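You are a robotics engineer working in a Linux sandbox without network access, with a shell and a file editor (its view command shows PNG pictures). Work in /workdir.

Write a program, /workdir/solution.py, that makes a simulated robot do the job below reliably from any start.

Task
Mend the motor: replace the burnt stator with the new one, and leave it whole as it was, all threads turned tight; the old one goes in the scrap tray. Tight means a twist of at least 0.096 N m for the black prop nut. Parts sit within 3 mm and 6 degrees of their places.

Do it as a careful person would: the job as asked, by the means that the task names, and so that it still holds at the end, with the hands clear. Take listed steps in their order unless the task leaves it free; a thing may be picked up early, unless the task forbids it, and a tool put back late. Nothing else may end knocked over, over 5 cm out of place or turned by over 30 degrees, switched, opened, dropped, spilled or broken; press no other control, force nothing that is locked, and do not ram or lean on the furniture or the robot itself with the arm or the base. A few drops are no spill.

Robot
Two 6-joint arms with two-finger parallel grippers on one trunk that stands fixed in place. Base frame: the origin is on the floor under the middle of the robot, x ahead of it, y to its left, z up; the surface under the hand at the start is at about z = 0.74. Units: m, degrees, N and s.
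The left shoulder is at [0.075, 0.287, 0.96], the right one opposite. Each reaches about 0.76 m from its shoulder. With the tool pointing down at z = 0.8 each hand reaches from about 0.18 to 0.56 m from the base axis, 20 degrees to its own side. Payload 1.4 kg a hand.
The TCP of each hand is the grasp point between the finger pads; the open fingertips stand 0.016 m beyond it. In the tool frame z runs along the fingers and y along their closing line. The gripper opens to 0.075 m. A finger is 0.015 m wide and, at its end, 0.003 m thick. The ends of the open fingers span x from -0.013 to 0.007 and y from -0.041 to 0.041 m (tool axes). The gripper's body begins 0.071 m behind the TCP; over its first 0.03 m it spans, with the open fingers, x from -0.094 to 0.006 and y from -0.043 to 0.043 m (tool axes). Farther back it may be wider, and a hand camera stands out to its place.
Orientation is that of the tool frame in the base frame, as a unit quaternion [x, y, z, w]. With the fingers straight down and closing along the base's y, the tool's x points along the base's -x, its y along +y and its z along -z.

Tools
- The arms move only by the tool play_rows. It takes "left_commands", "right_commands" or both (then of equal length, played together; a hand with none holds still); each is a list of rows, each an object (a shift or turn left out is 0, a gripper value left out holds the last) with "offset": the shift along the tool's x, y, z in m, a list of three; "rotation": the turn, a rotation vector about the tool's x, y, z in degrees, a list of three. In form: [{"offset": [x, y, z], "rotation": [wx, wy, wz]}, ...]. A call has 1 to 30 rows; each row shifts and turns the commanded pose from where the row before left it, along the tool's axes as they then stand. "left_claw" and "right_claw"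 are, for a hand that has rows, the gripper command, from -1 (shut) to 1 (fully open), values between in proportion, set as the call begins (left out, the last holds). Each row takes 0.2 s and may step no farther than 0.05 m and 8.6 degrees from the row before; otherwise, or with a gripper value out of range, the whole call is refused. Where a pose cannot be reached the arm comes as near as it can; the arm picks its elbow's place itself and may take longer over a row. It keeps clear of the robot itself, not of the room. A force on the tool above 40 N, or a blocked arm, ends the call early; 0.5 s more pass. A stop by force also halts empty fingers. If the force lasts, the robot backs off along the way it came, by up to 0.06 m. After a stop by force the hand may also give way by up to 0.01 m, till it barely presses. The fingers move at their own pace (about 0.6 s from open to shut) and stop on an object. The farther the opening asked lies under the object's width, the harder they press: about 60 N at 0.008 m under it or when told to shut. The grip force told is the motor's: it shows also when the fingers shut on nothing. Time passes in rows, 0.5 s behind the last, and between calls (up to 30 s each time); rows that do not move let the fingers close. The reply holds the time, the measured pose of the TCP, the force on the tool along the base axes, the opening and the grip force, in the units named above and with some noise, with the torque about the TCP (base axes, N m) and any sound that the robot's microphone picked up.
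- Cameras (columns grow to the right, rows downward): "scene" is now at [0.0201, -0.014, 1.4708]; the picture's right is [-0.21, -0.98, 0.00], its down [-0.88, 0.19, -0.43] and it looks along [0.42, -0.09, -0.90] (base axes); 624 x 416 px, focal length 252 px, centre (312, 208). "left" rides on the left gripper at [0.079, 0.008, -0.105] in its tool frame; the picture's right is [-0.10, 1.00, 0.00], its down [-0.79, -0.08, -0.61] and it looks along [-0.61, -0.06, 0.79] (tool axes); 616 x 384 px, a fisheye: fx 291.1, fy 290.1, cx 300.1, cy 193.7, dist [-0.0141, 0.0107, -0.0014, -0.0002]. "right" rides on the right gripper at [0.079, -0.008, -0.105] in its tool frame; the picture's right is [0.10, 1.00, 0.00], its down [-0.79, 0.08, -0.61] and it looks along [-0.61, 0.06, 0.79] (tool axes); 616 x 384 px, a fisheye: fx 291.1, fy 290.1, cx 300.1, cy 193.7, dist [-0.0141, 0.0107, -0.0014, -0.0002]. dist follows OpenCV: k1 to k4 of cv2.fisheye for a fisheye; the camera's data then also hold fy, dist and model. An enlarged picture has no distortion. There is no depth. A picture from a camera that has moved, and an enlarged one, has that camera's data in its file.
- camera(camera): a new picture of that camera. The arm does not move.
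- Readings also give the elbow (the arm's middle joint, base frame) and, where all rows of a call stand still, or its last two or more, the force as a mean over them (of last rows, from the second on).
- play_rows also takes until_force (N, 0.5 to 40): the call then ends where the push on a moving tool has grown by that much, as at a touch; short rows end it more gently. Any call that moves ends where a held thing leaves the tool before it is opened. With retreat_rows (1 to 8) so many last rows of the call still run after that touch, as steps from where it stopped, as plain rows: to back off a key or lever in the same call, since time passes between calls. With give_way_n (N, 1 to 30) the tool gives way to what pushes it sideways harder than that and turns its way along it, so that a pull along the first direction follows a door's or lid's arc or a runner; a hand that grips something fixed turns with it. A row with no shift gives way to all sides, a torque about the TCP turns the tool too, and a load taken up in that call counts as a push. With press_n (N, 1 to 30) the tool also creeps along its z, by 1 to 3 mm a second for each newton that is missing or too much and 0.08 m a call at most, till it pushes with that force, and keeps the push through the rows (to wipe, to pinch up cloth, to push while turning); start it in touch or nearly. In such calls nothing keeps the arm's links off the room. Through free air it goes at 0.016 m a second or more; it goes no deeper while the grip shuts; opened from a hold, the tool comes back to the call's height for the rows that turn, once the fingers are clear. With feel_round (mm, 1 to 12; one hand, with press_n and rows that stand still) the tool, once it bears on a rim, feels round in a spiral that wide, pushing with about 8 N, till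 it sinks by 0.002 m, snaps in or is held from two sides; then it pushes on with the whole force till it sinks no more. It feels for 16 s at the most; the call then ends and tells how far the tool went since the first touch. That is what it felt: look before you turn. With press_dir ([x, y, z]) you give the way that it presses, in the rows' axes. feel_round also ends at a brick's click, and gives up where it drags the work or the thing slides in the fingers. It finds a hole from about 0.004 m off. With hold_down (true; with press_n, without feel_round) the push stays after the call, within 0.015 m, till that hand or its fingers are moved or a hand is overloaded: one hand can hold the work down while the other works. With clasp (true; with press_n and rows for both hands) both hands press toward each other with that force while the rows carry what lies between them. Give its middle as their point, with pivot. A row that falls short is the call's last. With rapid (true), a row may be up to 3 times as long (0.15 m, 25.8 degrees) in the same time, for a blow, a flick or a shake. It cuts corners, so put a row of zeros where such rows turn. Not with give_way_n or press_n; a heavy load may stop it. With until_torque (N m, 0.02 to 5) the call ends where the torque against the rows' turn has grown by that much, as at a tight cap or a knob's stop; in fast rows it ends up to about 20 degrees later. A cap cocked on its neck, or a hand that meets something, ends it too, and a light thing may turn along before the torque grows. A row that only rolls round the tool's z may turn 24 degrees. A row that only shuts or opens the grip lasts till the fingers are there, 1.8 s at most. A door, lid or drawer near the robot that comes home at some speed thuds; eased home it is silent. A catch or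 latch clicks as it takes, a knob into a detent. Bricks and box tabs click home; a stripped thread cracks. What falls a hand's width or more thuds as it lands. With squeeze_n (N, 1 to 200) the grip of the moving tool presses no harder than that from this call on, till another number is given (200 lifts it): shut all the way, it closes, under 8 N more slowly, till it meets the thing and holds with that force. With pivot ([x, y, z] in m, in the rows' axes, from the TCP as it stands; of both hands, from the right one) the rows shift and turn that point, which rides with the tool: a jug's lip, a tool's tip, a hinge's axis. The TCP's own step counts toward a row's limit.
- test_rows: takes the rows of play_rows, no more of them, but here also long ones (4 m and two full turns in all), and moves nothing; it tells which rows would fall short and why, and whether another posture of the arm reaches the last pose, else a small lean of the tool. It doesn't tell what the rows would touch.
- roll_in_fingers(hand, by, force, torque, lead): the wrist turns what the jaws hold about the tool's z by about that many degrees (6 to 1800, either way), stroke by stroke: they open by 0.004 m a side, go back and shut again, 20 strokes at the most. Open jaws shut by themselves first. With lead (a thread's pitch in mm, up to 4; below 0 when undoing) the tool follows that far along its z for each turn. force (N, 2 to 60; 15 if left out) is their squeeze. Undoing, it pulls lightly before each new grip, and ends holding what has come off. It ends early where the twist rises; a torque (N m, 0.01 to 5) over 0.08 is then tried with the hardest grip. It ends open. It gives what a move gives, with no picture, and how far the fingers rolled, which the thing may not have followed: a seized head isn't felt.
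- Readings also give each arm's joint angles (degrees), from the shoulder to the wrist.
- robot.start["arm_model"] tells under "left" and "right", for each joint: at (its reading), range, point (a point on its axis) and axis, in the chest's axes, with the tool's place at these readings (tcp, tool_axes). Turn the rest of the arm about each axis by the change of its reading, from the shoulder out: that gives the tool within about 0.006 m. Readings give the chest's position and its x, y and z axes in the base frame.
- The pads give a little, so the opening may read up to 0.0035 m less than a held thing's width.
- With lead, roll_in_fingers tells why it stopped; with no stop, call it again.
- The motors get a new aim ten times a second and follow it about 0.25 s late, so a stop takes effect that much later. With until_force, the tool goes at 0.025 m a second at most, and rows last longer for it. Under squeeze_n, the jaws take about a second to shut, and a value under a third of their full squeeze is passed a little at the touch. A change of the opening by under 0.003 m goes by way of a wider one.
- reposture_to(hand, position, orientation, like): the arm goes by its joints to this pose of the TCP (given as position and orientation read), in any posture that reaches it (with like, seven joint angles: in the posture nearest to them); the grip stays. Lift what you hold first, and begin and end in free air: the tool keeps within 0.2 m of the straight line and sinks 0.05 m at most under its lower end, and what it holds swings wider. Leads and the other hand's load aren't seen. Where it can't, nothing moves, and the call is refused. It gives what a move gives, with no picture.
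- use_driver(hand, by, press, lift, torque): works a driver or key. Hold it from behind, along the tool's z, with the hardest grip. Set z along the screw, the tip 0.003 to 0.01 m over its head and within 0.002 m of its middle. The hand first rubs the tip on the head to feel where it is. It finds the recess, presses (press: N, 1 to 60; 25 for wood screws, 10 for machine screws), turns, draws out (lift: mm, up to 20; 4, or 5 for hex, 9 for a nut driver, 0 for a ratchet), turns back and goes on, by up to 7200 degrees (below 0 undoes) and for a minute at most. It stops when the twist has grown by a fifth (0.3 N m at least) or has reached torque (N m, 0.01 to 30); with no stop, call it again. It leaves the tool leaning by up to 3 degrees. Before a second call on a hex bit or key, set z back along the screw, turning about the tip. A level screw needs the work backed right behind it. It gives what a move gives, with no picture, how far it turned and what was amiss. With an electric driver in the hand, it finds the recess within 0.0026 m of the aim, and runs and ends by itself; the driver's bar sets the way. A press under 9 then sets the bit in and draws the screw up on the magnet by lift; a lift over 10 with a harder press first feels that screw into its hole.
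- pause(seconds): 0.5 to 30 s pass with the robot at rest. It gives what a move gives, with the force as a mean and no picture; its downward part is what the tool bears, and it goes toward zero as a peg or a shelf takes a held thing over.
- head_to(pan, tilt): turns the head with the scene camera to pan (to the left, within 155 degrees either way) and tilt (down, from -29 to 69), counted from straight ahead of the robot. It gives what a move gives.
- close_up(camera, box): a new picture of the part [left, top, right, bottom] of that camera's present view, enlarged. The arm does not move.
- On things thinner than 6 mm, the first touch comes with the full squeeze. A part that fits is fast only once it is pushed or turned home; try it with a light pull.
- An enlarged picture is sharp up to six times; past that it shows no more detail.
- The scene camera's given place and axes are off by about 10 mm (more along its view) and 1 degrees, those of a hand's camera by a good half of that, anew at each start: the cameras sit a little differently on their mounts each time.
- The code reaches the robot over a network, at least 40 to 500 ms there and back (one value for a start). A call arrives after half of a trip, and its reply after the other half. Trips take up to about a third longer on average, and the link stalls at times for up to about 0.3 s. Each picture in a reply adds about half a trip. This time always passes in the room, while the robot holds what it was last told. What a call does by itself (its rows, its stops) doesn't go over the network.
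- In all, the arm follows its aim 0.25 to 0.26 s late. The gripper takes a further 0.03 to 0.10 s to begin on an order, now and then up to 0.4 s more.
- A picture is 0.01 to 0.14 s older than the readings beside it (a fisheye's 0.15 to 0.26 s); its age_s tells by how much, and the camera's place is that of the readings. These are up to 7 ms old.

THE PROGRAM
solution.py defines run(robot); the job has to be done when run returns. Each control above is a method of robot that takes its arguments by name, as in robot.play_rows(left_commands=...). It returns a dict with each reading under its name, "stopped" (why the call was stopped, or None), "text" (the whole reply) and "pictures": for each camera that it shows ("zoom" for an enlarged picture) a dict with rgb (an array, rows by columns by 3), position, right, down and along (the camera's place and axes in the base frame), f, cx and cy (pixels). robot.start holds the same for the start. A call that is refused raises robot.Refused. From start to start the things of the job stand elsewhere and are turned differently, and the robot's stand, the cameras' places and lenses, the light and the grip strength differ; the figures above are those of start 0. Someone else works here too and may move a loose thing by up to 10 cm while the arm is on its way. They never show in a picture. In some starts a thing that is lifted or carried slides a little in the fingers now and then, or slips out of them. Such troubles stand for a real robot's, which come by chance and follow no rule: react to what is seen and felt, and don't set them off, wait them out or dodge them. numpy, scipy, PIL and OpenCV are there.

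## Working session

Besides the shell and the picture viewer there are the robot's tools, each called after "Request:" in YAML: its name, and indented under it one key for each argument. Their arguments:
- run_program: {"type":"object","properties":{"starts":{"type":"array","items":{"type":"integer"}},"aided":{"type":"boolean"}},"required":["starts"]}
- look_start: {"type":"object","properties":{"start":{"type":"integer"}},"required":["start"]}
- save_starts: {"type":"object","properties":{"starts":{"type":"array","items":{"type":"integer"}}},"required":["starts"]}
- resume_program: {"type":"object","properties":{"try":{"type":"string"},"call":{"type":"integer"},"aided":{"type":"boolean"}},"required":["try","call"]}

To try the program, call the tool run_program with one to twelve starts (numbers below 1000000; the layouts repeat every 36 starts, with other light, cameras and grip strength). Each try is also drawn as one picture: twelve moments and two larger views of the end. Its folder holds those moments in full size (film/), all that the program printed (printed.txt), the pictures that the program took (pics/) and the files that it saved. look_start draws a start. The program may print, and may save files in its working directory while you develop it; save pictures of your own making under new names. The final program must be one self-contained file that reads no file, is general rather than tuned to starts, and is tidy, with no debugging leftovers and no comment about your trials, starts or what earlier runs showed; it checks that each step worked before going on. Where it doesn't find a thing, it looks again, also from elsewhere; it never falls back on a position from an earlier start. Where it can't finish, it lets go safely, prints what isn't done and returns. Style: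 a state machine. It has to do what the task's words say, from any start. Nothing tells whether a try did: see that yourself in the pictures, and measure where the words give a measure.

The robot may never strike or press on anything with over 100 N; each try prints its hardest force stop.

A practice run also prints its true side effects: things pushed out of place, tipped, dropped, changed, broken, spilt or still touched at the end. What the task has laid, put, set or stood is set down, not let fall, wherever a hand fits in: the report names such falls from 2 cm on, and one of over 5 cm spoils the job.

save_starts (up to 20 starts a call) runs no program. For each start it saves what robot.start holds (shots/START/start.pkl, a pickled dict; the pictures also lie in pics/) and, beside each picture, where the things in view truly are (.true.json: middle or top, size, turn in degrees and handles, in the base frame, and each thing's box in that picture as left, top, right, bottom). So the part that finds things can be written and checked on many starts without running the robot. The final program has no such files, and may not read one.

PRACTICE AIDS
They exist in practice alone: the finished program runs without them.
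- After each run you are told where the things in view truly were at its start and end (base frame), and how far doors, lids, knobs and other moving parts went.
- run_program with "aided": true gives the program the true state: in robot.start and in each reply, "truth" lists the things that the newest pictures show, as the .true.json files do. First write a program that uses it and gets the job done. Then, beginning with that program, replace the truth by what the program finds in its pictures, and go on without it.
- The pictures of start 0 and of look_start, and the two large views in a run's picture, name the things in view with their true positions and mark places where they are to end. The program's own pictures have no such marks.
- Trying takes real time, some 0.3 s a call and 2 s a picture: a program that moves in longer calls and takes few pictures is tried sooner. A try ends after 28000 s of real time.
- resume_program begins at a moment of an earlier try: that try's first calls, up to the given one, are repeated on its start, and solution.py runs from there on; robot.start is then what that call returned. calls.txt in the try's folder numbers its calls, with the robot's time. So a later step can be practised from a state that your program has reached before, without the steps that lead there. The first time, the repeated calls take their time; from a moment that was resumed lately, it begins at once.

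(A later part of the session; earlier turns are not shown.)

```bash
cd /workdir/dev; cat src/d_arm*
```

```text
# ---------------------------------------------------------------- the arms

class Trouble(Exception):
    """A step did not work."""


JOINT_RANGE = np.array([(-148, 173), (-88, 118), (2, 175), (-88, 88), (2, 178), (-118, 118)])
REST_PLACES = {"left": (0.20, 0.24, 1.02), "right": (0.22, -0.40, 1.02)}
TRAVEL_HEIGHT = TABLE + 0.155
FULL_SQUEEZE = 200
# With less length than this to spare, the elbow is nearly straight and the tool strays from its readings.
AMPLE_SPARE = 0.025


def swung(tool, rotation):
    """A tool pose turned about its pads."""
    pads = (tool @ PAD)[:3, 3]
    return pose(pads, rotation) @ pose(-pads) @ tool


def trunk_gap(aim):
    """How far the hand keeps in front of the trunk."""
    x, _, z = carried(aim, HAND).T
    return x[(TRUNK_SPAN[0] < z) & (z < TRUNK_SPAN[1])].min(initial=1.0) - TRUNK_FRONT


def between(start, end, step, degrees):
    """Tool poses from start to end, a row apart, that keep the pads on a straight line."""
    first, last = (np.r_[(tool @ PAD)[:3, 3], Rotation.from_matrix(tool[:3, :3] @ DOWN).as_euler("ZYX")]
                   for tool in (start, end))
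    way = last - first
    count = int(max(np.linalg.norm(way[:3]) / step, np.degrees(np.abs(way[3:]).sum()) / degrees)) + 1
    return [pose(at[:3], Rotation.from_euler("ZYX", at[3:]).as_matrix() @ DOWN) @ inverse(PAD)
            for at in np.linspace(first, last, count + 1)[1:]]


class Arm:
    """One arm with its gripper and camera.

    read and aim are the tool's pose as the motors tell it and as it is commanded; tool is its true
    pose, as far as the camera has shown it. hold is the tool's pose in the frame of the held thing.
    shunned holds the poses at which something went wrong.
    """

    def __init__(self, robot, readings, side):
        self.robot, self.readings, self.side = robot, readings, side
        self.sign = 1 if side == "right" else -1
        self.shoulder = pose((0.06, -0.3 * self.sign, 0.96))
        self.lens = robot.start["pictures"][side]
        self.mount = inverse(camera_pose(self.lens)) @ self.read
        self.shift, self.twist = np.zeros(3), np.eye(3)
        self.aim = self.read
        self.held = self.hold = self.green = None
        self.shunned = []
        self.calibrated = self.resting = self.shut = self.snapped = False

    def reading(self, name):
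        return self.readings[f"{self.side}_{name}"]

    @property
    def read(self):
        return pose(self.reading("position"), Rotation.from_quat(self.reading("orientation")).as_matrix())

    @property
    def tool(self):
        return pose(self.read[:3, 3] + self.shift, self.twist @ self.read[:3, :3])

    @property
    def camera(self):
        return self.tool @ inverse(self.mount)

    @property
    def load(self):
        """The frame of the held thing."""
        return self.tool @ inverse(self.hold)

    @property
    def tips(self):
        """The height of the fingertips."""
        return carried(self.tool, np.vstack(both_fingers(FINGER, self.width)))[:, 2].min()

    @property
    def width(self):
        return self.reading("gripper_width")

    @property
    def push(self):
        return self.reading("mean force")[2]

    @property
    def torque(self):
        return self.reading("wrist_torque")[2]

    def as_read(self, tool):
        return pose(tool[:3, 3] - self.shift, self.twist.T @ tool[:3, :3])

    def learn(self, tool):
        """Take note of where the tool truly is now."""
        self.shift, self.twist = tool[:3, 3] - self.read[:3, 3], tool[:3, :3] @ self.read[:3, :3].T

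    # ---- reach

    def posture(self, aim):
        """The wrist's roll at a pose, the degrees left to the nearest joint limit, and the length to spare."""
        wrist = carried(aim, (-0.044, 0, -0.1663)) - self.shoulder[:3, 3]
        swing = np.degrees(np.arctan2(wrist[1], wrist[0]))
        local = rot("z", -swing) @ aim[:3, :3] @ DOWN
        pitch = np.arctan2(local[0, 2], local[2, 2])
        sway, roll = -np.arcsin(local[1, 2]), np.arctan2(local[1, 0], local[1, 1])
        out, up = np.hypot(*wrist[:2]) + 0.074 * np.sin(pitch) - 0.02, wrist[2] + 0.074 * np.cos(pitch)
        upper, fore, span = 0.264, 0.25224, np.hypot(out, up)
        bend = np.arccos(np.clip((span ** 2 - upper ** 2 - fore ** 2) / (2 * upper * fore), -1, 1))
        lift = np.arctan2(out, up) - np.arctan2(fore * np.sin(bend), upper + fore * np.cos(bend))
        lift, elbow, pitch, sway, roll = np.degrees([lift, bend + 0.2402, pitch, sway, roll])
        angles = np.array([self.sign * swing, lift, elbow, pitch - lift - elbow + 180, 90 - self.sign * sway, roll])
        return roll, np.minimum(angles - JOINT_RANGE[:, 0], JOINT_RANGE[:, 1] - angles).min(), upper + fore - span

    def strain(self, tool):
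        """How awkward a pose is for the arm: 0 at ease, about 1 near its limits, infinite beyond them."""
        aim = self.as_read(tool)
        roll, margin, spare = self.posture(aim)
        if margin < 3 or spare < 0.008 or abs(roll) > 108 or trunk_gap(aim) < 0.003:
            return np.inf
        return max(1 - margin / 15, 0) ** 2 + 3 * max(1 - spare / 0.04, 0) ** 2 + 0.3 * (roll / 100) ** 2

    def within_reach(self, aim, least=0.002):
        """The aim, kept off the trunk, and drawn in or with the fingers swung outward till the arm reaches it."""
        inward = unit((self.shoulder - aim)[:3, 3] * (1, 1, 0))
        for way, (draw, swing) in itertools.product(np.arange(0, 0.15, 0.002), ((1, 0), (0, 6), (1, 6))):
            eased = pose(way * draw * inward) @ swung(aim, turn(way * swing * np.cross(UP, inward)))
            eased[0, 3] -= min(trunk_gap(eased), 0)
            _, margin, spare = self.posture(eased)
            if margin > 1 and spare > least:
                return eased
        return aim

    # ---- moves

    def play(self, waypoints, opening=None, **options):
        """Move the commanded pose through waypoints that are a row apart, and check how it went."""
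        aim, rows = self.aim, []
        for waypoint in waypoints:
            change = inverse(aim) @ waypoint
            offset, spin = change[:3, 3].round(4), np.degrees(turn_vector(change[:3, :3])).round(1)
            if np.abs(offset).max() < 0.00015 and np.abs(spin).max() < 0.15:
                offset = spin = np.zeros(3)
            aim = nudged(aim, np.r_[offset, np.radians(spin)])
            rows.append({"offset": offset.tolist(), "rotation": spin.tolist()})
        options[f"{self.side}_commands"] = rows
        if opening is not None:
            options[f"{self.side}_claw"] = float(np.clip(2 * opening / OPENING - 1, -1, 1))
        reply = self.robot.play_rows(**options)
        self.aim, self.shut = aim, self.shut if opening is None else opening == 0
        self.readings.update({f"{self.side}_mean force": reply[f"{self.side}_contact_force"], **reply})
        self.resting = False
        self.snapped |= "snap" in reply["text"]
        log_call(self, "play", options, reply)  #DEV
        stopped = reply["stopped"] or ("the pose is out of reach" if "out of reach" in reply["text"] else "")
        if stopped:
            self.stay()
        if self.held and self.width < 0.7 * self.held.width:
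            lost, self.held = self.held, None
            lost.frame, lost.fallen = levelled(self.load), True
            raise Trouble(f"the {lost.name} is no longer in the fingers")
        if stopped:
            raise Trouble(f"the {self.side} arm stopped: {stopped}")

    def stay(self):
        """Command the very pose that the tool has, since a stop leaves the commanded one in doubt."""
        self.aim = self.read
        try:
            self.readings.update(self.robot.reposture_to(hand=self.side, position=self.reading("position"),
                                                         orientation=self.reading("orientation"),
                                                         like=self.reading("joint angles")))
        except self.robot.Refused as refusal:
            print(f"the {self.side} arm goes on from where it stopped: {refusal}")

    def drive(self, aims=(), step=0.03, rest=3, wait=0, **options):
        """Wait for some rows, move the commanded pose through aims, and rest for some rows."""
        step_turn = 20 if options.get("rapid") else 8.2
        way = [self.aim] * (1 + wait)
        for aim in aims:
            *passed, last = between(way[-1], aim, step, step_turn)
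            for waypoint in [*map(self.within_reach, passed), last]:
                way += between(way[-1], waypoint, 0.045, step_turn + 0.1)
        way += way[-1:] * rest
        for first in range(1, len(way), 30):
            self.play(way[first:first + 30], **options)
        if len(way) > 4 + wait + rest and min(self.posture(end)[2] for end in (way[0], way[-1])) < 1.4 * AMPLE_SPARE:
            self.play(way[-1:] * 3)

    def rise(self, height, **options):
        self.drive([self.within_reach(raised(self.aim, height))], **options)

    def way_up(self, aim):
        """Aims that lead from a pose up to the height at which the hand clears the work."""
        climb = max(TRAVEL_HEIGHT - self.shift[2] - (aim @ PAD)[2, 3], 0)
        top = raised(aim, climb)
        if climb > 0.04:
            top[0, 3] = max(top[0, 3], TRUNK_FRONT + 0.075)
        return [self.within_reach(stage, AMPLE_SPARE) for stage in (aim, raised(aim, min(climb, 0.04)), top)]

    def travel(self, tool, **options):
        self.drive(self.way_up(self.aim)[1:] + self.way_up(self.as_read(tool))[::-1], **options)

    def withdraw(self):
        """Bring the hand back beside the trunk, clear of the work and of the head's view."""
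        if not self.resting:
            self.drive(self.way_up(self.aim)[1:] + [pose(REST_PLACES[self.side], tool_axes(-20))])
            self.resting = True

    def settle(self, tool, aside=0.001, height=0.001):
        """Bring the tool to a pose near by, adding to the command what the joints' friction holds back."""
        aim = self.as_read(tool)
        if distance(aim, self.read) < 0.003 and abs((aim - self.read)[2, 3]) < 0.007:
            aim = pose((self.aim - self.read)[:3, 3]) @ aim
        for count in range(7):
            error = ((tool - self.tool) @ PAD)[:3, 3]
            level = abs(error[2]) < height
            if level and np.hypot(*error[:2]) < aside and (count or angle(tool, self.tool) < 1.5):
                return
            if count:
                aim = pose(error * (0.6, 0.6, 0 if level else 0.9)) @ aim
            self.drive([aim], step=0.008, rest=2)
            if np.linalg.norm((self.aim - self.read)[:3, 3]) > 0.01:
                self.drive([self.read])
                raise Trouble(f"something is in the way of the {self.side} hand")

    def probe(self, way, force, step=0.0015, lead=0.0, over=None, free=None):
        """Creep up by way, or down if it is negative; True if that force held the hand back and it eased off.

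        The first lead of the way is gone in one move. With over, the tool is kept above that pose.
        free is the push that is read without any touch.
        """
        sign, start = np.sign(way), self.read[2, 3]
        free = self.push if free is None else free
        stride = max(lead, step)
        while sign * (self.read[2, 3] - start) < abs(way):
            height = self.read[2, 3]
            aside = np.zeros(2) if over is None else 0.4 * ((over - self.tool) @ PAD)[:2, 3]
            self.drive([pose((*aside, sign * stride)) @ self.aim], step=0.004, rest=2)
            lag = (self.read - self.aim)[2, 3]
            stuck = sign * (self.read[2, 3] - height) < stride - 0.3 * step
            if sign * (free - self.push) > (force if stuck else force + 3) or abs(lag) > 0.015:
                self.drive([raised(self.aim, lag)], rest=2)
                return True
            stride = step
        return False

    def shut_on(self, thing, squeeze=FULL_SQUEEZE):
        self.drive(rest=2, opening=0, squeeze_n=squeeze)
        if abs(self.width - thing.width) > 0.0018:
            raise Trouble(f"the fingers shut to {self.width * 1000:.1f} mm, which is not the {thing.name}'s width")

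    def take(self, thing):
        """Note that the shut fingers now carry the thing."""
        self.held, self.hold, thing.known = thing, inverse(thing.frame) @ self.tool, False

    def let_go(self):
        if self.held:
            self.held.frame, self.held.known = self.held.rested(self.load), True
            self.held = None
        self.drive(rest=1, opening=self.width + PLAY)

    # ---- the hand's camera

    def look(self, point, radius, with_load=False):
        """An enlarged view of what lies within radius of a point, with the hand and its load hidden."""
        ray = carried(inverse(self.camera), point)
        half = int(np.clip(self.lens["f"] * np.arctan2(radius, np.linalg.norm(ray)), 90, 190))
        middle = unit(ray[:2]) * np.arctan2(np.hypot(*ray[:2]), ray[2]) * self.lens["f"]
        size = np.array(self.lens["rgb"].shape[1::-1])
        middle = np.clip(middle + (self.lens["cx"], self.lens["cy"]), half, size - half).round()
        part = [int(edge) for edge in np.r_[middle - half, middle + half]]
        view = View(self.robot.close_up(camera=self.side, box=part)["pictures"]["zoom"], self.green)
        view.camera = self.camera
        halves = (np.vstack([FINGER[1:6], FINGER[5] * (1, 0, 1)]), np.vstack([FINGER[[0, 1, 5, 6]], FINGER_ROOT]))
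        view.hide(self.tool, [PALM, *(body for half in halves for body in both_fingers(half, self.width))])
        if self.held and not with_load:
            view.hide(self.load, self.held.bodies, 6)
        return view

    def find_fingers(self):
        """Learn how the camera sits on the hand from how the open fingers show in it; True if they did."""
        view = self.look(carried(self.tool, (0, 0, -0.003)), 0.062)

        def drawing(frame):
            for sign, corners in zip((1, -1), both_fingers(FINGER, self.width)):
                sides = np.tile(np.diff(corners, axis=0), (12, 1))
                points = np.tile(corners[:-1], (12, 1)) + np.repeat(np.linspace(0.1, 0.9, 12), 6)[:, None] * sides
                pixels = view.pixels(carried(frame, points))
                along = unit(view.pixels(carried(frame, points + 0.01 * sign * sides)) - pixels)
                yield "dark", points, pixels, along[:, ::-1] * (1, -1)

        guesses = [pose((0, 0, depth)) @ self.mount for depth in np.linspace(-0.028, 0.028, 15)]
        reach = 0.18 * view.f
        frame, share = max((fit(view, guess, drawing, MOUNTED, (10, 5, 3, 2), shift)
                            for guess in guesses for _, shift in best_shifts(view, drawing(guess), reach, 2)),
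                           key=lambda result: result[1])
        log("fingers", self.side, round(share, 2), (frame - self.mount)[:3, 3] * 1000); fit(view, frame, drawing, [1e-6] * 7, (2,)); show(view, "fingers")  #DEV
        if share > 0.8:
            self.mount = frame
        return share > 0.8
```

```bash
cd /workdir/dev; cat src/e_bench*
```

```text
# ---------------------------------------------------------------- the bench, and plans for moving things on it

# To move a thing: the arm takes it with the tool at hold in the thing's frame, and brings it to goal.
Move = namedtuple("Move", "cost arm thing hold goal")
# A thing may be put on frame, turned by any of the spins and tipped by tip.
Place = namedtuple("Place", "cost frame spins tip", defaults=[0])
NO_MOVE = Move(np.inf, None, None, None, None)
LEANS = (-46, -40, -30, -20, -10, 0, 5, 10, 15, 20, 25, 30, 35, 40, 43, 46, 49, 52, 90)
TIPPING_LEANS = {90: (-46, 52), 180: (-40, 43)}
REGRIP_COST, MOST_COST = 1.5, 30


def nearness(gaps, least, ample):
    """The cost of gaps: none where they are ample, 1 where they are least, and rising steeply under that."""
    return np.sum(np.maximum((ample - gaps) / (ample - least), 0) ** 2 + 10 * np.maximum(1 - gaps / least, 0) ** 2)


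def gaps_to(boxes, points):
    """How far each box, whose sides lie along the axes, is from the nearest of some points."""
    low, high = np.min(boxes, axis=1, keepdims=True), np.max(boxes, axis=1, keepdims=True)
    return np.linalg.norm(np.clip(points, low, high) - points, axis=2).min(axis=1, initial=1.0)


def covered(placings):
    """The table's cells under some things, each given with its frame."""
    cells = np.zeros(FIELD.shape[:2], np.uint8)
    for thing, frame in placings:
        cv2.fillConvexPoly(cells, cv2.convexHull(np.int32(cell_of(carried(frame, thing.points)).round())), 1)
    return cells


class Bench:
    """What is known of the table and the things on it."""

    def __init__(self):
        self.stand = Thing("motor stand", BASE, "blue", (130, 100, 16), period=180)
        self.stand.points = np.vstack([self.stand.points, lattice((0.04, 0.04, 0.046), True),
                                       np.linspace(0, SHAFT_TOP, 24)[:, None] * UP])
        self.tray = Thing("scrap tray", TRAY, "yellow", (96, 96, 24), period=90)
        self.tray.points = self.tray.points[np.abs(self.tray.points[:, :2]).max(axis=1) > 0.044]
        stator = dict(size=(35, 35, 15), period=30, seat=46, width=33.8, foot=0.5, gates=(116, 67.5))
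        self.burnt = Thing("burnt stator", BURNT_STATOR, "black", **stator)
        self.new = Thing("new stator", NEW_STATOR, "orange", **stator)
        self.bell = Thing("bell", BELL, "grey", (42, 42, 22), period=60, seat=54, width=40.7, foot=1.5, gates=(102,),
                          underside=BELL_UNDERSIDE)
        self.propeller = Thing("propeller", PROPELLER, "grey", (230, 25, 10), period=180, seat=76, width=20.7)
        self.collar = Thing("collar", COLLAR, "orange", (19, 19, 9), seat=86, width=17.5, foot=1.5)
        self.nut = Thing("prop nut", NUT, "black", (24, 24, 12), seat=95, width=22.7, foot=1, underside=NUT_UNDERSIDE)
        self.spinner = Thing("spinner", SPINNER, "red", (18, 18, 20), seat=108, width=16.8)
        outer = [self.bell, self.propeller, self.collar, self.nut, self.spinner]
        self.stack, self.mended = [self.burnt, *outer], [self.new, *outer]
        # Things that are easily told apart come first, so that they aren't taken for the others.
        self.things = [self.stand, self.tray, self.spinner, self.new, self.collar, self.propeller, self.bell,
                       self.burnt, self.nut]
        for part in self.stack:
            part.known = True
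        self.mat = np.zeros(FIELD.shape[:2], np.uint8)
        self.walls, self.wall_gaps, self.shunned = np.zeros((0, 3)), np.ones(FIELD.shape[:2]), []

    @property
    def known(self):
        return [thing for thing in self.things if thing.known]

    @property
    def scrapped(self):
        return self.burnt.known and self.burnt not in self.stack and self.in_tray(self.burnt.frame)

    def found(self, thing, frame):
        """Note where a thing stands now, turned no more than its looks demand; what it bears has gone along."""
        back = heading(inverse(frame) @ thing.frame)
        frame = turned(frame, back - wrapped(back, thing.period) if thing.period else back)
        borne = self.stack if thing is self.stand else [self.burnt] if thing is self.tray and self.scrapped else []
        for part in borne:
            part.frame = frame @ inverse(thing.frame) @ part.frame
        thing.frame, thing.known = thing.rested(frame), True

    def seat(self, part):
        return raised(self.stand.frame, part.seat)

    def standoff(self, part):
        """How far a part on the shaft stands above its seat."""
        return part.frame[2, 3] - TABLE - part.seat

    def sits_well(self, part):
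        """Whether a part on the shaft is turned as it was and, unless others lie on it, is down on its seat."""
        askew = wrapped(heading(inverse(self.seat(part)) @ part.frame), part.period) if part.period else 0
        most = THREAD_LENGTH + 0.002 if part is self.nut else 0.0016
        return abs(askew) < 4 and (part is not self.stack[-1] or self.standoff(part) < most)

    def seats(self, thing):
        """A part's seat as it was and, at a cost, the turns of it that look the same."""
        return [Place(0, self.seat(thing), [0]),
                Place(0 if thing is self.new else 1, self.seat(thing), range(0, 360, thing.period or 30))]

    def tray_places(self):
        return [Place(20 * np.linalg.norm(spot), self.tray.frame @ pose(spot + TRAY_FLOOR * UP), range(0, 360, 15))
                for spot in box((-8, 0, 8), (-8, 0, 8), (0,))]

    def spots_on(self, ground):
        """Frames near which a small part may lie in the tray or on the stand's plate."""
        spots = [TRAY_FLOOR * UP] if ground is self.tray else box((-40, 40), (-25, 25), (16,))
        return [ground.frame @ pose(spot) for spot in spots]

    def on_shaft(self, frame):
        return distance(frame, self.stand.frame) < 0.01

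    def in_tray(self, frame):
        return np.abs((inverse(self.tray.frame) @ frame)[:2, 3]).max() < 0.03

    def pieces_above(self, thing):
        """The pieces of the motor above one of its things, from the top down, in that thing's frame."""
        start = self.stack[-1].frame[2, 3] + self.stack[-1].size[2] - TABLE if self.stack else self.burnt.seat
        pieces = placed(self.stand.frame, bare_shaft(start))
        for part in itertools.takewhile(lambda part: part is not thing, reversed(self.stack)):
            pieces += placed(part.frame, unmarked(part.pieces) if part is self.propeller else part.pieces)
        return placed(inverse(thing.frame), pieces)

    # ---- the table

    def chart(self, view):
        """Note where a view from the head shows the mat, and what stands up behind it."""
        for thing in self.known:
            view.hide(thing.frame, [thing.points])
        green = np.uint8(from_above(view, view.map("mat")) > 0.9)
        green = cv2.morphologyEx(green, cv2.MORPH_OPEN, disc(0.008))
        under = cv2.dilate(covered((thing, thing.frame) for thing in self.known if thing not in self.stack), disc(0.015))
        _, labels, sizes, _ = cv2.connectedComponentsWithStats(green | under)
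        self.mat = green & (labels == 1 + sizes[1:, cv2.CC_STAT_AREA].argmax())
        pale = np.uint8(from_above(view, view.map("pale")) > 0.5) & (1 - green)
        pale = cv2.morphologyEx(pale, cv2.MORPH_OPEN, disc(0.02))
        away = unit(FIELD[..., :2] - view.camera[:2, 3])
        backed = np.all([sample(pale, cell_of(FIELD[..., :2] + depth * away)) for depth in (0, 0.015, 0.03)], axis=0)
        fronted = np.any([sample(self.mat, cell_of(FIELD[..., :2] - depth * away))
                          for depth in np.arange(0.01, 0.3, 0.01)], axis=0)
        foot = backed & fronted & (cv2.dilate(self.mat, disc(0.012)) > 0)
        self.wall_gaps = cv2.distanceTransform(np.uint8(~foot), cv2.DIST_L2, 5) * CELL
        foot = FIELD[::3, ::3][foot[::3, ::3]]
        self.walls = np.vstack([foot + height * UP for height in np.arange(0.01, 0.3, 0.04)])
        dump("chart", (view.picture, self.mat, foot))  #DEV

    def places(self, thing, arms, tip, taken=()):
        """Places on the bare mat, within the arms' reach, at which to lay a thing that is tipped so far."""
        others = [(other, other.frame) for other in self.known if other is not thing] + list(taken)
        room = cv2.distanceTransform(self.mat & (1 - covered(others)), cv2.DIST_L2, 5) * CELL
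        cost = 2 * np.linalg.norm(FIELD - self.stand.frame[:3, 3], axis=2) + ramp(FIELD[..., 0], 0.29, 0.2)
        cost += ramp(self.wall_gaps, 0.15, 0.05)
        for spot in self.shunned:
            cost += 5 * (np.linalg.norm((FIELD - spot[:3, 3])[..., :2], axis=2) < 0.05)
        for arm in arms:
            cost += (np.maximum(np.linalg.norm((FIELD - arm.shoulder[:3, 3])[..., :2], axis=2) - 0.42, 0) / 0.12) ** 2
        found, spins = [], range(0, 360, 15 if thing.is_round else 180)
        for yaw in [0] if thing.is_round else range(0, 180, 10):
            margin = cv2.erode(room, np.uint8(footprint(thing, yaw)))
            ample = 0.035 if thing.is_round else 0.02
            costs = np.where(margin > 0.006, cost + 2 * ramp(margin, ample, 0) ** 2, np.inf)
            for _ in range(30 if tip else 8 if thing.is_round else 2):
                cell = np.unravel_index(costs.argmin(), costs.shape)
                found.append(Place(costs[cell], pose(FIELD[cell], rot("z", yaw)), spins, tip))
                costs[np.linalg.norm(FIELD - FIELD[cell], axis=2) < 0.03] = np.inf
        return [way for place in found for way in self.ways_on(thing, arms, place)] if tip > 45 else found

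    def ways_on(self, thing, arms, place):
        """Each turn of a place for a tipped part, with the cost of the grip that will tip it further."""
        efforts = [self.efforts(arm, thing, place.frame) for arm in arms]
        for spin in place.spins:
            frame = thing.rested(turned(place.frame, spin) @ thing.lie(place.tip))
            grip = min(effort(frame @ hold) for effort in efforts for lean in TIPPING_LEANS[tip_of(frame)]
                       for hold in thing.holds(tip_of(frame), lean))
            yield place._replace(cost=place.cost + min(grip, MOST_COST / 2), spins=[spin])

    def righting_places(self, thing, arm):
        """Places at which a fallen part lies a quarter turn nearer to upright."""
        tip = tip_of(thing.frame)
        # A part sinks the last few degrees by itself, but the bell stays on its edge only if it is set square.
        return self.places(thing, [arm], tip - (90 if thing is self.bell and tip == 180 else 82))

    # ---- plans

    def efforts(self, arm, thing, place):
        """A function that tells how hard it is for an arm to have a thing at a place, from the tool's pose."""
        points = np.vstack([self.walls, TRUNK + arm.shift,
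                            *(carried(other.frame, other.points) for other in self.known if other is not thing)])
        away = np.linalg.norm(points[:, :2] - place[:2, 3], axis=1)
        points = points[(away < 0.2) & (away >= (0.025 if self.on_shaft(place) else 0))]
        lift = TABLE + SHAFT_TOP + 0.012 - place[2, 3] if self.on_shaft(place) else thing.height(place) + 0.018
        fingers = [room for one in FINGER_ROOM for room in both_fingers(one, thing.width + PLAY)]
        sight_line = np.linspace(inverse(arm.mount)[:3, 3], PAD[:3, 3], 8)[1:-1, None]
        known = {}

        def crowding(tool):
            near, corners = carried(inverse(tool), points), carried(tool, np.vstack(BODY_ROOM))
            near = near[np.all(np.abs(near[:, :2]) < (0.125, 0.09), axis=1)]
            return (nearness(gaps_to(fingers, near), 0.003, 0.012) / 2
                    + nearness(gaps_to(BODY_ROOM, near), 0.012, 0.03)
                    + nearness(corners[:, 2].min() - TABLE, 0.006, 0.02)
                    + 0.5 * (gaps_to(sight_line, near).min() < 0.014)
                    + 0.7 * sum(distance(tool, other) < 0.03 and angle(tool, other) < 20 for other in arm.shunned))

        def effort(tool):
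            key = (tool * 1000).round().astype(int).tobytes()
            if key not in known:
                strain = max(arm.strain(tool), arm.strain(raised(tool, lift))) if -42 < lean_of(tool) < 50 else np.inf
                known[key] = strain if strain == np.inf else strain + crowding(tool)
            return known[key]

        return effort

    def easiest(self, arm, thing, frame, places):
        """The easiest move by which an arm brings a thing from a frame to one of the places."""
        if arm.held is thing:
            holds = [(0, arm.hold)]
        else:
            effort = self.efforts(arm, thing, frame)
            steepest = 25 if any(map(self.on_shaft, [frame] + [place.frame for place in places])) else 90
            holds = [hold for lean in LEANS if abs(lean) <= steepest for hold in thing.holds(tip_of(frame), lean)]
            holds = sorted((((lean_of(frame @ hold) / 30) ** 2 + effort(frame @ hold), hold) for hold in holds),
                           key=lambda entry: entry[0])
        best = NO_MOVE
        for place in sorted(places, key=lambda place: place.cost):
            if place.cost + holds[0][0] >= best.cost:
                break
            effort = self.efforts(arm, thing, place.frame)
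            for (hold_cost, hold), spin in itertools.product(holds, place.spins):
                if place.cost + hold_cost + 0.05 >= best.cost:
                    break
                goal = turned(place.frame, spin)
                if place.tip:
                    goal = turned(goal @ thing.lie(place.tip), -np.degrees(np.arctan2(hold[1, 2], hold[0, 2])))
                cost = place.cost + hold_cost + effort(goal @ hold)
                if cost < best.cost:
                    best = Move(cost, arm, thing, hold, goal)
        return best

    def plan_aside(self, arm, thing):
        """How to lay a part of the motor aside, leaving room for the propeller if that is still to come."""
        taken = []
        if self.propeller in self.stack and thing is not self.propeller:
            taken = [(self.propeller, self.plan_aside(arm, self.propeller).goal)]
        return self.easiest(arm, thing, thing.frame, self.places(thing, [arm], tip_of(thing.frame), taken))

    def plan(self, thing, places, takers, givers):
        """The first move that gets a thing to one of the places, at once or by way of a place on the mat."""
        moves = [self.easiest(arm, thing, thing.frame, places) for arm in takers if arm in givers]
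        for taker, giver in itertools.product(takers, givers):
            if min(move.cost for move in moves) > REGRIP_COST + 0.5:
                first = self.easiest(taker, thing, thing.frame, self.places(thing, {taker, giver}, tip_of(thing.frame)))
                if first.arm:
                    second = self.easiest(giver, thing, first.goal, places)
                    moves.append(first._replace(cost=first.cost + REGRIP_COST + second.cost))
        return min(moves, key=lambda move: move.cost)

    def plan_strokes(self, arm):
        """The tool's pose on the nut in the middle of a stroke of the wrist."""
        nut = self.nut
        effort = self.efforts(arm, nut, nut.frame)
        sweep = [turned(nut.frame, yaw) for yaw in np.linspace(-STROKE / 2, STROKE / 2, 4)]
        return min((Move((lean / 20) ** 2 + max(effort(frame @ hold) for frame in sweep), arm, nut, hold, nut.frame)
                    for lean in range(-10, 30, 5) for hold in nut.holds(0, lean)), key=lambda move: move.cost)
```

```bash
cd /workdir/dev; cat src/f_job*
```

```text
# ---------------------------------------------------------------- the job

# The nut is run down with a light squeeze, under which the fingers slip once it is snug. It counts as
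# tight from 0.096 N m, and is turned to well over that, as the joints' friction shows in the reading.
RUNNING_SQUEEZE = 30
SNUG_TORQUE, TIGHT_TORQUE, FULL_TORQUE = 0.11, 0.17, 0.26
MOST_STROKES = round(1.6 * THREAD_LENGTH / THREAD_PITCH * 360 / STROKE)
FEELING_STEPS = 0.0014 * np.array([(0, 0), (0, 0), (1, 0), (-1, 0), (0, 1), (0, -1)])
MOST_TROUBLES = 20


class Job:
    """The state machine. Each state is a method that returns the next one, or None at the end."""

    def __init__(self, robot):
        self.robot, self.bench = robot, Bench()
        readings = dict(robot.start)
        self.arms = [Arm(robot, readings, side) for side in ("right", "left")]
        self.head = View(robot.start["pictures"]["scene"])
        self.move, self.troubles = NO_MOVE, 0
        self.tight = False

    def run(self):
        state = self.survey
        state = getattr(self, getattr(self, "dev_state", "survey"))  #DEV
        while state:
            log("STATE", state.__name__, self.move.thing and self.move.thing.name, "cpu %.0f" % time.process_time())  #DEV
            dev_keep(self, state)  #DEV
            try:
                state = state()
            except (Trouble, self.robot.Refused) as trouble:
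                print(f"{state.__name__}: {trouble}")
                log("TROUBLE", trouble)  #DEV
                self.troubles += 1
                if self.troubles >= DEV_TROUBLES: return  #DEV
                state = self.recover if self.troubles < MOST_TROUBLES else self.give_up

    @property
    def main(self):
        """The arm that works on the motor."""
        return min(self.arms, key=lambda arm: distance(arm.shoulder, self.bench.stand.frame))

    @property
    def carrier(self):
        return next((arm for arm in self.arms if arm.held), None)

    @property
    def missing(self):
        held = [arm.held for arm in self.arms]
        return [thing for thing in self.bench.things if not thing.known and thing not in held]

    # ---- looking

    def head_view(self):
        """An enlarged view of the table from the head, with the arms out of the way."""
        for arm in self.arms:
            arm.withdraw()
        corners = self.head.pixels(carried(inverse(self.head.camera), box((180, 800), (-400, 350), (1000 * TABLE,))))
        part = np.clip([corners.min(axis=0), corners.max(axis=0)], 0, self.head.size).astype(int).ravel().tolist()
        view = View(self.robot.close_up(camera="scene", box=part)["pictures"]["zoom"])
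        for arm in self.arms:
            view.hide(arm.read, [np.vstack([PALM, *both_fingers(FINGER, OPENING)]), WRIST, *BODY_ROOM], 20)
        return view

    def search(self, view, things):
        """Look in a view for things whose place isn't known: on the mat, then in the tray and on the stand."""
        bench, hands = self.bench, view.hidden
        for thing, ground in itertools.product(things, (None, bench.tray, bench.stand)):
            if thing.known or ground and not (ground.known and thing.is_round):
                continue
            view.hidden = hands.copy()
            for other in bench.known:
                if other is not ground and thing is not bench.stand:
                    view.hide(other.frame, other.bodies)
            guesses, reach = (bench.spots_on(ground), 0.03) if ground else (likely_places(view, thing), 0.012)
            frame = find(view, thing, guesses, reach, 0.4 if thing is bench.stand else 0.78)
            if frame is not None:
                bench.found(thing, frame)

    def lookout(self, arm, swing=0, lean=None):
        """A tool pose high over the table from which the hand's camera faces the stand, or turns from it."""
        way = (self.bench.stand.frame - arm.shoulder)[:2, 3]
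        short = max(np.linalg.norm(way) - 0.34, 0.11)
        lean = np.degrees(np.arctan2(short + 0.08, 0.27)) - 37 if lean is None else lean
        return pose((*(self.bench.stand.frame[:2, 3] - short * unit(way)), TABLE + 0.2),
                    tool_axes(np.degrees(np.arctan2(way[1], way[0])) + swing, lean))

    def bring_out(self, arm):
        """Make room for an arm, and at its first use learn where its fingers truly are."""
        for other in self.arms:
            if other is not arm:
                other.withdraw()
        if arm.calibrated:
            return
        for swing in np.roll((0, 30, -30), self.troubles):
            arm.travel(self.lookout(arm, swing), opening=OPENING)
            arm.green = arm.look(self.bench.stand.frame[:3, 3], 0.2).green
            if arm.find_fingers():
                self.sight(arm, 0.07)
                arm.calibrated = True
                return
        raise Trouble(f"the {arm.side} fingers don't show clearly in their camera")

    def sight(self, arm, reach=0.02):
        """Learn where the tool truly is from how the stand shows in its camera."""
        stand = self.bench.stand
        view = arm.look(carried(stand.frame, 0.05 * UP), 0.085)
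        frame, share = locate_stand(view, self.bench.pieces_above(stand), stand.frame, reach)
        log("sight q%.2f" % share, "moved", ((stand.frame @ inverse(frame) @ arm.tool - arm.tool)[:3, 3] * 1000).round(1), "turn %.1f" % angle(frame, stand.frame), "twist %.1f" % angle(pose(axes=arm.twist), np.eye(4))); show(view, "sight"); dev_case(view, "sight", [stand.frame], reach, [(t.name, t.frame) for t in self.bench.stack], frame)  #DEV
        if share < (0.72 if stand.doubts < 2 else 0.58) or angle(frame, stand.frame) > (7 if arm.calibrated else 15):
            stand.known, stand.doubts = False, stand.doubts + 1
            raise Trouble("the motor stand doesn't show where it was")
        if share >= 0.72:
            stand.doubts = 0
        arm.learn(stand.frame @ inverse(frame) @ arm.tool)
        view.camera = arm.camera
        return view

    def see(self, arm, thing, felt=False):
        """Bring a thing's frame up to date with the hand's camera; felt tells that its height has been felt."""
        bench = self.bench
        if thing in bench.stack:
            view = self.sight(arm)
            view.hide(thing.frame, [piece.body for piece in bench.pieces_above(thing)], 2)
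            frame, _ = recognise(view, thing, thing.turns(thing.frame), 0.003, ON_SHAFT)
        else:
            view = arm.look(thing.middle(thing.frame), min(thing.size[0] * 0.7, 0.06) + 0.022)
            if thing is not bench.tray and bench.in_tray(thing.frame):
                view.peep(bench.tray.frame, TRAY_MOUTH)
            frame = recognise_felt(view, thing) if felt else recognise_lie(view, thing, thing.ground(thing.frame), 0.0225)
            thing.known = frame is not None
        if frame is None:
            thing.doubts += 1
            raise Trouble(f"the {thing.name} doesn't show where it was")
        surprise = tilt(inverse(thing.frame) @ thing.rested(frame))
        thing.frame, thing.doubts, thing.fallen = thing.rested(frame), 0, tip_of(frame) > 0
        if thing in bench.stack:
            thing.frame[:2, 3] = bench.stand.frame[:2, 3]
        if surprise > 20:
            raise Trouble(f"the {thing.name} doesn't lie the way it seemed to")

    def check_grip(self, arm, just_taken=False):
        """Learn how the held thing sits in the fingers, where it may have slid; True if it shows there."""
        thing = arm.held
        view = arm.look(thing.middle(arm.load), 0.04, with_load=True)
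        frame, share = recognise(view, thing, [arm.load], 0.005 if just_taken else 0.002, STANDING, 0.55)
        if frame is None or distance(frame, arm.load) > (0.0025 if just_taken else 0.0008):
            log("SLID")  #DEV
            guesses = [turned(arm.tool @ PAD, tip, "y") @ inverse(arm.hold @ PAD) for tip in (0, 12, -12, 24, -24)]
            slid, slid_share = recognise(view, thing, guesses, 0.008, SLID)
            frame = slid if slid_share > share + 0.03 else frame
        if frame is not None:
            arm.hold = inverse(frame) @ arm.tool
        log("hold", ((arm.hold @ PAD)[:3, 3] * 1000).round(1), Rotation.from_matrix(arm.hold[:3, :3] @ DOWN).as_euler("ZYX", True).round(1))  #DEV
        return frame is not None

    def check_stack(self, arm):
        """Make sure that the parts on the shaft sit well, and that work above the propeller hasn't turned it."""
        bench = self.bench
        if bench.propeller in bench.stack[:-1]:
            self.see(arm, bench.propeller)
            log("standoff prop yaw %.1f" % heading(inverse(bench.stand.frame) @ bench.propeller.frame))  #DEV
        for part in bench.stack:
            if not bench.sits_well(part):
                raise Trouble(f"the {part.name} doesn't sit as it should")

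    def check_bare(self, arm, goal):
        """Make sure that nothing lies where the held thing is to go."""
        view = arm.look(goal[:3, 3], arm.held.size[0] / 2 + 0.02)
        pixels = view.pixels(carried(inverse(view.camera) @ arm.held.ground(goal), arm.held.points * (1, 1, 0)))
        pixels = pixels[view.shows(pixels) & (sample(view.hidden, pixels) == 0)]
        log("bare", len(pixels), (sample(view.map("mat"), pixels) < 0.5).sum())  #DEV
        if (sample(view.map("mat"), pixels) < 0.5).sum() > 0.15 * len(pixels):
            raise Trouble(f"the place meant for the {arm.held.name} isn't bare")

    # ---- steps that several states share

    def begin(self, move, thing):
        if move.cost > MOST_COST:
            raise Trouble(f"no way was found to move the {thing.name}")
        self.move = move
        log("MOVE", thing.name, move.arm.side, "cost %.2f" % move.cost, "lean %.0f" % lean_of(thing.frame @ move.hold) + (" tip %.0f>%.0f" % (tilt(thing.frame), tilt(move.goal)) if tilt(thing.frame) + tilt(move.goal) > 1 else ""), "yaws", [round(heading(turned(f @ move.hold, 180))) for f in (thing.frame, move.goal) if f is not None], "goal", move.goal[:3, 3], round(heading(move.goal)))  #DEV
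        self.bring_out(move.arm)

    def reach_for(self):
        """Bring the open fingers round the thing of the present move, looking again on the way down."""
        _, arm, thing, hold, _ = self.move
        height, on_motor = thing.height(thing.frame), thing in self.bench.stack

        def clearance():
            return arm.tips - thing.ground(thing.frame)[2, 3]

        arm.travel(raised(thing.frame @ hold, height + (0.02 if on_motor else 0.035)), opening=thing.width + PLAY)
        self.see(arm, thing)
        arm.settle(raised(thing.frame @ hold, height + 0.003), 0.003, 0.004)
        if on_motor:
            arm.settle(raised(thing.frame @ hold, 0.001), 0.003, 0.004)
            self.see(arm, thing)
            arm.settle(thing.frame @ hold)
            return
        if not arm.probe(-clearance() - 0.012, 3, 0.002, clearance() - 0.005):
            raise Trouble(f"the table wasn't felt beside the {thing.name}")
        log("floor %.1f" % (1000 * clearance()))  #DEV
        if clearance() > max(0.007, 0.6 * height):
            raise Trouble(f"the fingers met something on their way down beside the {thing.name}")
        thing.frame = felt = raised(thing.frame, clearance())
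        arm.rise(0.003, rest=2)
        self.see(arm, thing, felt=True)
        grip = raised(thing.frame @ hold, (felt - thing.frame)[2, 3])
        arm.settle(raised(grip, 0.0025), 0.0015, 0.003)
        arm.settle(grip)

    def strokes(self, way, squeeze):
        """Turn the nut off the thread if way is 1, onto it if way is -1; yields after each stroke, still gripping."""
        _, arm, nut, hold, _ = self.move
        lead = way * THREAD_PITCH * STROKE / 360
        press = 0.001 * min(way, 0)

        def grip(side):
            return turned(nut.frame, side * way * STROKE / 2) @ hold

        def swing_to(aim):
            arm.drive([aim], rest=2, wait=2 * arm.shut, opening=nut.width + PLAY, rapid=True)

        self.reach_for()
        for count in range(MOST_STROKES):
            if count % 6 == 0 or distance(arm.aim, arm.read) > 0.005:
                course = []
                for side in (1, 0, -1):
                    swing_to(arm.as_read(grip(side)))
                    self.see(arm, nut)
                    course.insert(0, arm.as_read(grip(side)))
            else:
                swing_to(start)
            arm.settle(grip(-1), 0.0015, 0.002)
            start = raised(arm.aim, lead)
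            arm.shut_on(nut, squeeze)
            climb = arm.read[2, 3] - course[0][2, 3] + press
            arm.drive([raised(arm.aim, press), raised(course[1], climb + lead / 2), raised(course[2], climb + lead)], rest=2)
            nut.frame = raised(nut.frame, lead)
            yield

    def twist_home(self, arm, nut):
        """Turn the snug nut on in small steps with the hardest grip; returns the twist at which it stood."""
        arm.let_go()
        arm.drive([swung(arm.aim, rot("z", 45))])
        arm.shut_on(nut)
        twists = []
        while len(twists) < 15 and max(twists, default=0) < FULL_TORQUE:
            arm.drive([swung(arm.aim, rot("z", -3))], rest=2)
            twists.append(arm.torque)
        arm.let_go()
        log("twists", twists)  #DEV
        return max(twists[-2:])

    def lift_off(self, arm, thing, pull, free):
        """Pull lightly at the gripped top part of the motor, and lift it off if it comes; True if it did."""
        hold = inverse(thing.frame) @ arm.tool
        if arm.probe(0.003, pull, 0.0012, 0.002, free=free):
            return False
        self.bench.stack.pop()
        thing.frame = arm.tool @ inverse(hold)
        arm.take(thing)
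        self.leave_shaft(arm)
        self.check_grip(arm, just_taken=True)
        return True

    def leave_shaft(self, arm):
        arm.rise(max(TABLE + SHAFT_TOP + 0.012 - arm.load[2, 3], 0), step=0.006, opening=0, squeeze_n=FULL_SQUEEZE)

    # ---- states

    def survey(self):
        """Look from the head whether the things are still in their places, and find those that aren't."""
        bench = self.bench
        view = self.head_view()
        for thing in bench.known:
            limit = 0.12 if thing in (bench.stand, bench.tray) else 0.7
            borne = thing in bench.stack or thing is bench.burnt and bench.scrapped
            thing.known = borne or coloured(view, thing, thing.frame, "mat", 0.5) < limit
        log("mat shares", {t.name[:5]: round(float(coloured(view, t, t.frame, "mat", 0.5)), 2) for t in bench.things if t not in bench.stack})  #DEV
        self.search(view, [thing for thing in self.missing if thing.doubts % 3 < 2])
        if not bench.stand.known:
            self.robot.head_to(pan=(20, -35, -10)[self.troubles % 3], tilt=62)
            self.head = View(self.robot.camera(camera="scene")["pictures"]["scene"])
            raise Trouble("the motor stand wasn't found")
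        bench.chart(view)
        return self.look_around if self.missing else self.choose

    def look_around(self):
        """Look with the hands' cameras for what is still missing."""
        for arm in [self.carrier] if self.carrier else sorted(self.arms, key=lambda arm: arm is not self.main):
            self.bring_out(arm)
            for swing, lean in ((0, -15), (50, 5), (0, 15), (-50, 5)):
                arm.travel(self.lookout(arm, swing, lean), opening=0)
                self.search(arm.look(carried(arm.camera, UP), 1), self.missing)
                if not self.missing:
                    return self.set_aside if arm.held else self.choose
        if self.carrier:
            return self.set_aside
        raise Trouble(f"the {self.missing[0].name} wasn't found")

    def choose(self):
        """Plan the next move from how the things now stand."""
        bench, main = self.bench, self.main
        self.bring_out(main)
        top = bench.stack[-1] if bench.stack else None
        stripping = bench.burnt in bench.stack or not all(map(bench.sits_well, bench.stack))
        if top is bench.nut and (stripping or not self.tight):
            self.tight = False
            self.begin(bench.plan_strokes(main), top)
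            return self.loosen if stripping else self.tighten
        if stripping and top is not bench.burnt:
            thing, move = top, bench.plan_aside(main, top)
        elif not bench.scrapped:
            thing = bench.burnt
            move = bench.plan(thing, bench.tray_places(), [main] if stripping else self.arms, self.arms)
        elif bench.stack != bench.mended:
            thing = bench.mended[len(bench.stack)]
            move = bench.plan(thing, bench.seats(thing), self.arms, [main])
        else:
            return self.check
        if tip_of(thing.frame):
            move = bench.plan(thing, bench.righting_places(thing, main), self.arms, self.arms)
        ready = move.arm and move.arm.calibrated
        self.begin(move, thing)
        return self.pick_up if ready else self.choose

    def pick_up(self):
        """Take a thing off the shaft or off the table."""
        _, arm, thing, _, goal = self.move
        self.reach_for()
        free = arm.push
        arm.shut_on(thing)
        if thing not in self.bench.stack:
            arm.take(thing)
            arm.rise(0.025, step=0.01)
            self.check_grip(arm, just_taken=True)
        elif not self.lift_off(arm, thing, 9 if thing is self.bench.spinner else 6.5, free):
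            raise Trouble(f"the {thing.name} doesn't come off")
        return self.put_on if self.bench.on_shaft(goal) else self.lay_down

    def set_aside(self):
        """Choose a place on the mat for the held thing."""
        arm = self.carrier
        self.begin(self.bench.plan_aside(arm, arm.held), arm.held)
        return self.lay_down

    def lay_down(self):
        """Set the held thing down on the mat or in the tray."""
        _, arm, thing, _, goal = self.move
        tray = self.bench.tray
        arm.travel(raised(goal, 0.07) @ arm.hold)
        if tray.known and self.bench.in_tray(goal):
            within = inverse(tray.frame) @ goal
            self.see(arm, tray)
            goal = tray.frame @ within
        else:
            self.check_bare(arm, goal)
        sure = self.check_grip(arm)
        arm.drive([arm.as_read(raised(goal, 0.03) @ arm.hold)], step=0.015)
        if not arm.probe(-0.05, 3, 0.002, 0.023 if sure else 0):
            raise Trouble(f"nothing was felt under the {thing.name}")
        log("floor %.1f" % (1000 * (arm.load - goal)[2, 3]))  #DEV
        arm.let_go()
        arm.rise(thing.height(thing.frame) + 0.015, step=0.01)
        self.see(arm, thing)
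        return self.survey

    def put_on(self):
        """Thread the held part onto the shaft and seat it."""
        _, arm, part, _, seat = self.move
        bench = self.bench
        arm.travel(raised(seat, SHAFT_TOP + 0.014 - part.seat) @ arm.hold)
        for gate in part.gates:
            for step in FEELING_STEPS:
                entry = pose(levelled(arm.tool)[:3, :2] @ step) @ raised(seat, gate - part.seat)
                self.sight(arm)
                arm.settle(raised(entry, 0.008) @ arm.hold, 0.002, 0.003)
                if not self.check_grip(arm):
                    raise Trouble(f"the {part.name} doesn't sit in the fingers as it was taken")
                self.sight(arm)
                arm.settle(raised(entry, 0.003) @ arm.hold, 0.0006, 0.002)
                dev_truth()  #DEV
                if not arm.probe((entry - arm.load)[2, 3] - 0.0035, 3, 0.0012, over=entry @ arm.hold):
                    break
                log("MISS")  #DEV
                arm.rise(0.011, step=0.005)
            else:
                raise Trouble(f"the {part.name} doesn't go onto the shaft")
        rest = raised(seat, THREAD_LENGTH if part is bench.nut else 0)
        way = (arm.load - rest)[2, 3]
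        arm.snapped = False
        arm.probe(-way - 0.006, 12 if part is bench.spinner else 4, lead=way - 0.002)
        log("seat %.1f" % (1000 * (arm.load - rest)[2, 3]))  #DEV
        short = (arm.load - rest)[2, 3]
        if short > 0.004:
            raise Trouble(f"the {part.name} stopped {short * 1000:.1f} mm above its seat")
        if part is bench.nut and short < -0.0045:
            part.fallen = True
            raise Trouble("the nut slid past the start of its thread, and may be upside down")
        if part is bench.spinner and not arm.snapped:
            raise Trouble("the spinner wasn't heard to snap on")
        arm.let_go()
        part.frame = rest
        bench.stack.append(part)
        arm.rise(part.size[2] + 0.015, step=0.01)
        self.see(arm, part)
        log("standoff %.1f" % (1000 * bench.standoff(part)), "yaw %.1f" % heading(inverse(bench.seat(part)) @ part.frame))  #DEV
        self.check_stack(arm)
        return self.survey

    def loosen(self):
        """Turn the nut off its thread, and keep hold of it once a light pull lifts it."""
        _, arm, nut, _, _ = self.move
        free = arm.push
        for _ in self.strokes(1, FULL_SQUEEZE):
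            if self.bench.standoff(nut) > THREAD_LENGTH - 0.0001 and self.lift_off(arm, nut, 5, free):
                return self.set_aside
        raise Trouble("the nut doesn't come off its thread")

    def tighten(self):
        """Run the nut down till it is snug, twist it home, and see that it stands on its seat."""
        _, arm, nut, _, _ = self.move
        for _ in self.strokes(-1, RUNNING_SQUEEZE):
            if arm.torque > SNUG_TORQUE and self.twist_home(arm, nut) > TIGHT_TORQUE:
                self.see(arm, nut)
                if self.bench.standoff(nut) > 0.001:
                    raise Trouble(f"the nut binds {self.bench.standoff(nut) * 1000:.1f} mm above its seat")
                self.tight = True
                arm.rise(nut.size[2] + 0.015, step=0.01)
                self.check_stack(arm)
                return self.survey
        raise Trouble("the nut doesn't get tight")

    def check(self):
        """Look the finished work over: the whole motor from the hand, the scrap tray from the head."""
        bench, arm = self.bench, self.main
        arm.travel(self.lookout(arm), opening=OPENING)
        self.see(arm, bench.spinner)
        self.check_stack(arm)
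        frame, _ = recognise(self.head_view(), bench.burnt, bench.burnt.turns(bench.burnt.frame), 0.02, FREE, 0.5)
        if frame is None:
            bench.burnt.known = False
            raise Trouble("the burnt stator doesn't show in the scrap tray")
        print("The motor is mended, and the burnt stator lies in the scrap tray.")

    def recover(self):
        """After a trouble, get the hand free of the work and look again."""
        bench, arm, thing = self.bench, self.carrier, self.move.thing
        if self.move.arm:
            self.move.arm.shunned.append(self.move.arm.tool)
        if arm:
            if bench.on_shaft(arm.load):
                self.leave_shaft(arm)
            else:
                bench.shunned.append(self.move.goal)
            return self.look_around if self.missing else self.set_aside
        for arm in self.arms:
            if arm.shut:
                arm.let_go()
        if bench.stand.known and thing in self.missing and bench.on_shaft(thing.frame) and not thing.doubts:
            return self.look_at_shaft
        return self.survey

    def look_at_shaft(self):
        """See whether a part that was lost over the shaft has come to rest on it."""
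        bench, (_, arm, part, _, _) = self.bench, self.move
        part.frame = raised(bench.seat(part), THREAD_LENGTH if part is bench.nut else 0)
        arm.travel(self.lookout(arm), opening=OPENING)
        bench.stack.append(part)
        try:
            self.see(arm, part)
        except Trouble:
            bench.stack.pop()
            raise
        part.known = True
        return self.survey

    def give_up(self):
        """Set down what is held, draw the hands back, and tell what isn't done."""
        bench, arm = self.bench, self.carrier
        if arm:
            with contextlib.suppress(Trouble, self.robot.Refused):
                if bench.on_shaft(arm.load):
                    self.leave_shaft(arm)
                self.set_aside()
                arm.travel(raised(self.move.goal, 0.03) @ arm.hold)
            with contextlib.suppress(Trouble, self.robot.Refused):
                arm.probe(TABLE - 0.02 - arm.tips, 3, 0.002)
        for arm in self.arms:
            with contextlib.suppress(Trouble, self.robot.Refused):
                if arm.shut:
                    arm.let_go()
                arm.withdraw()
        for part in bench.mended:
            if part not in bench.stack:
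                print(f"Not done: the {part.name} is not on the motor.")
        if bench.nut in bench.stack and bench.burnt not in bench.stack and not self.tight:
            print("Not done: the prop nut is not tight.")
        if not bench.scrapped:
            print("Not done: the burnt stator is not in the scrap tray.")
        print("The job was given up before its last check was passed.")


def run(robot):
    robot = Spy(robot)  #DEV
    if robot.start["t"] > 0: return dev_resume(robot)  #DEV
    Job(robot).run()
```

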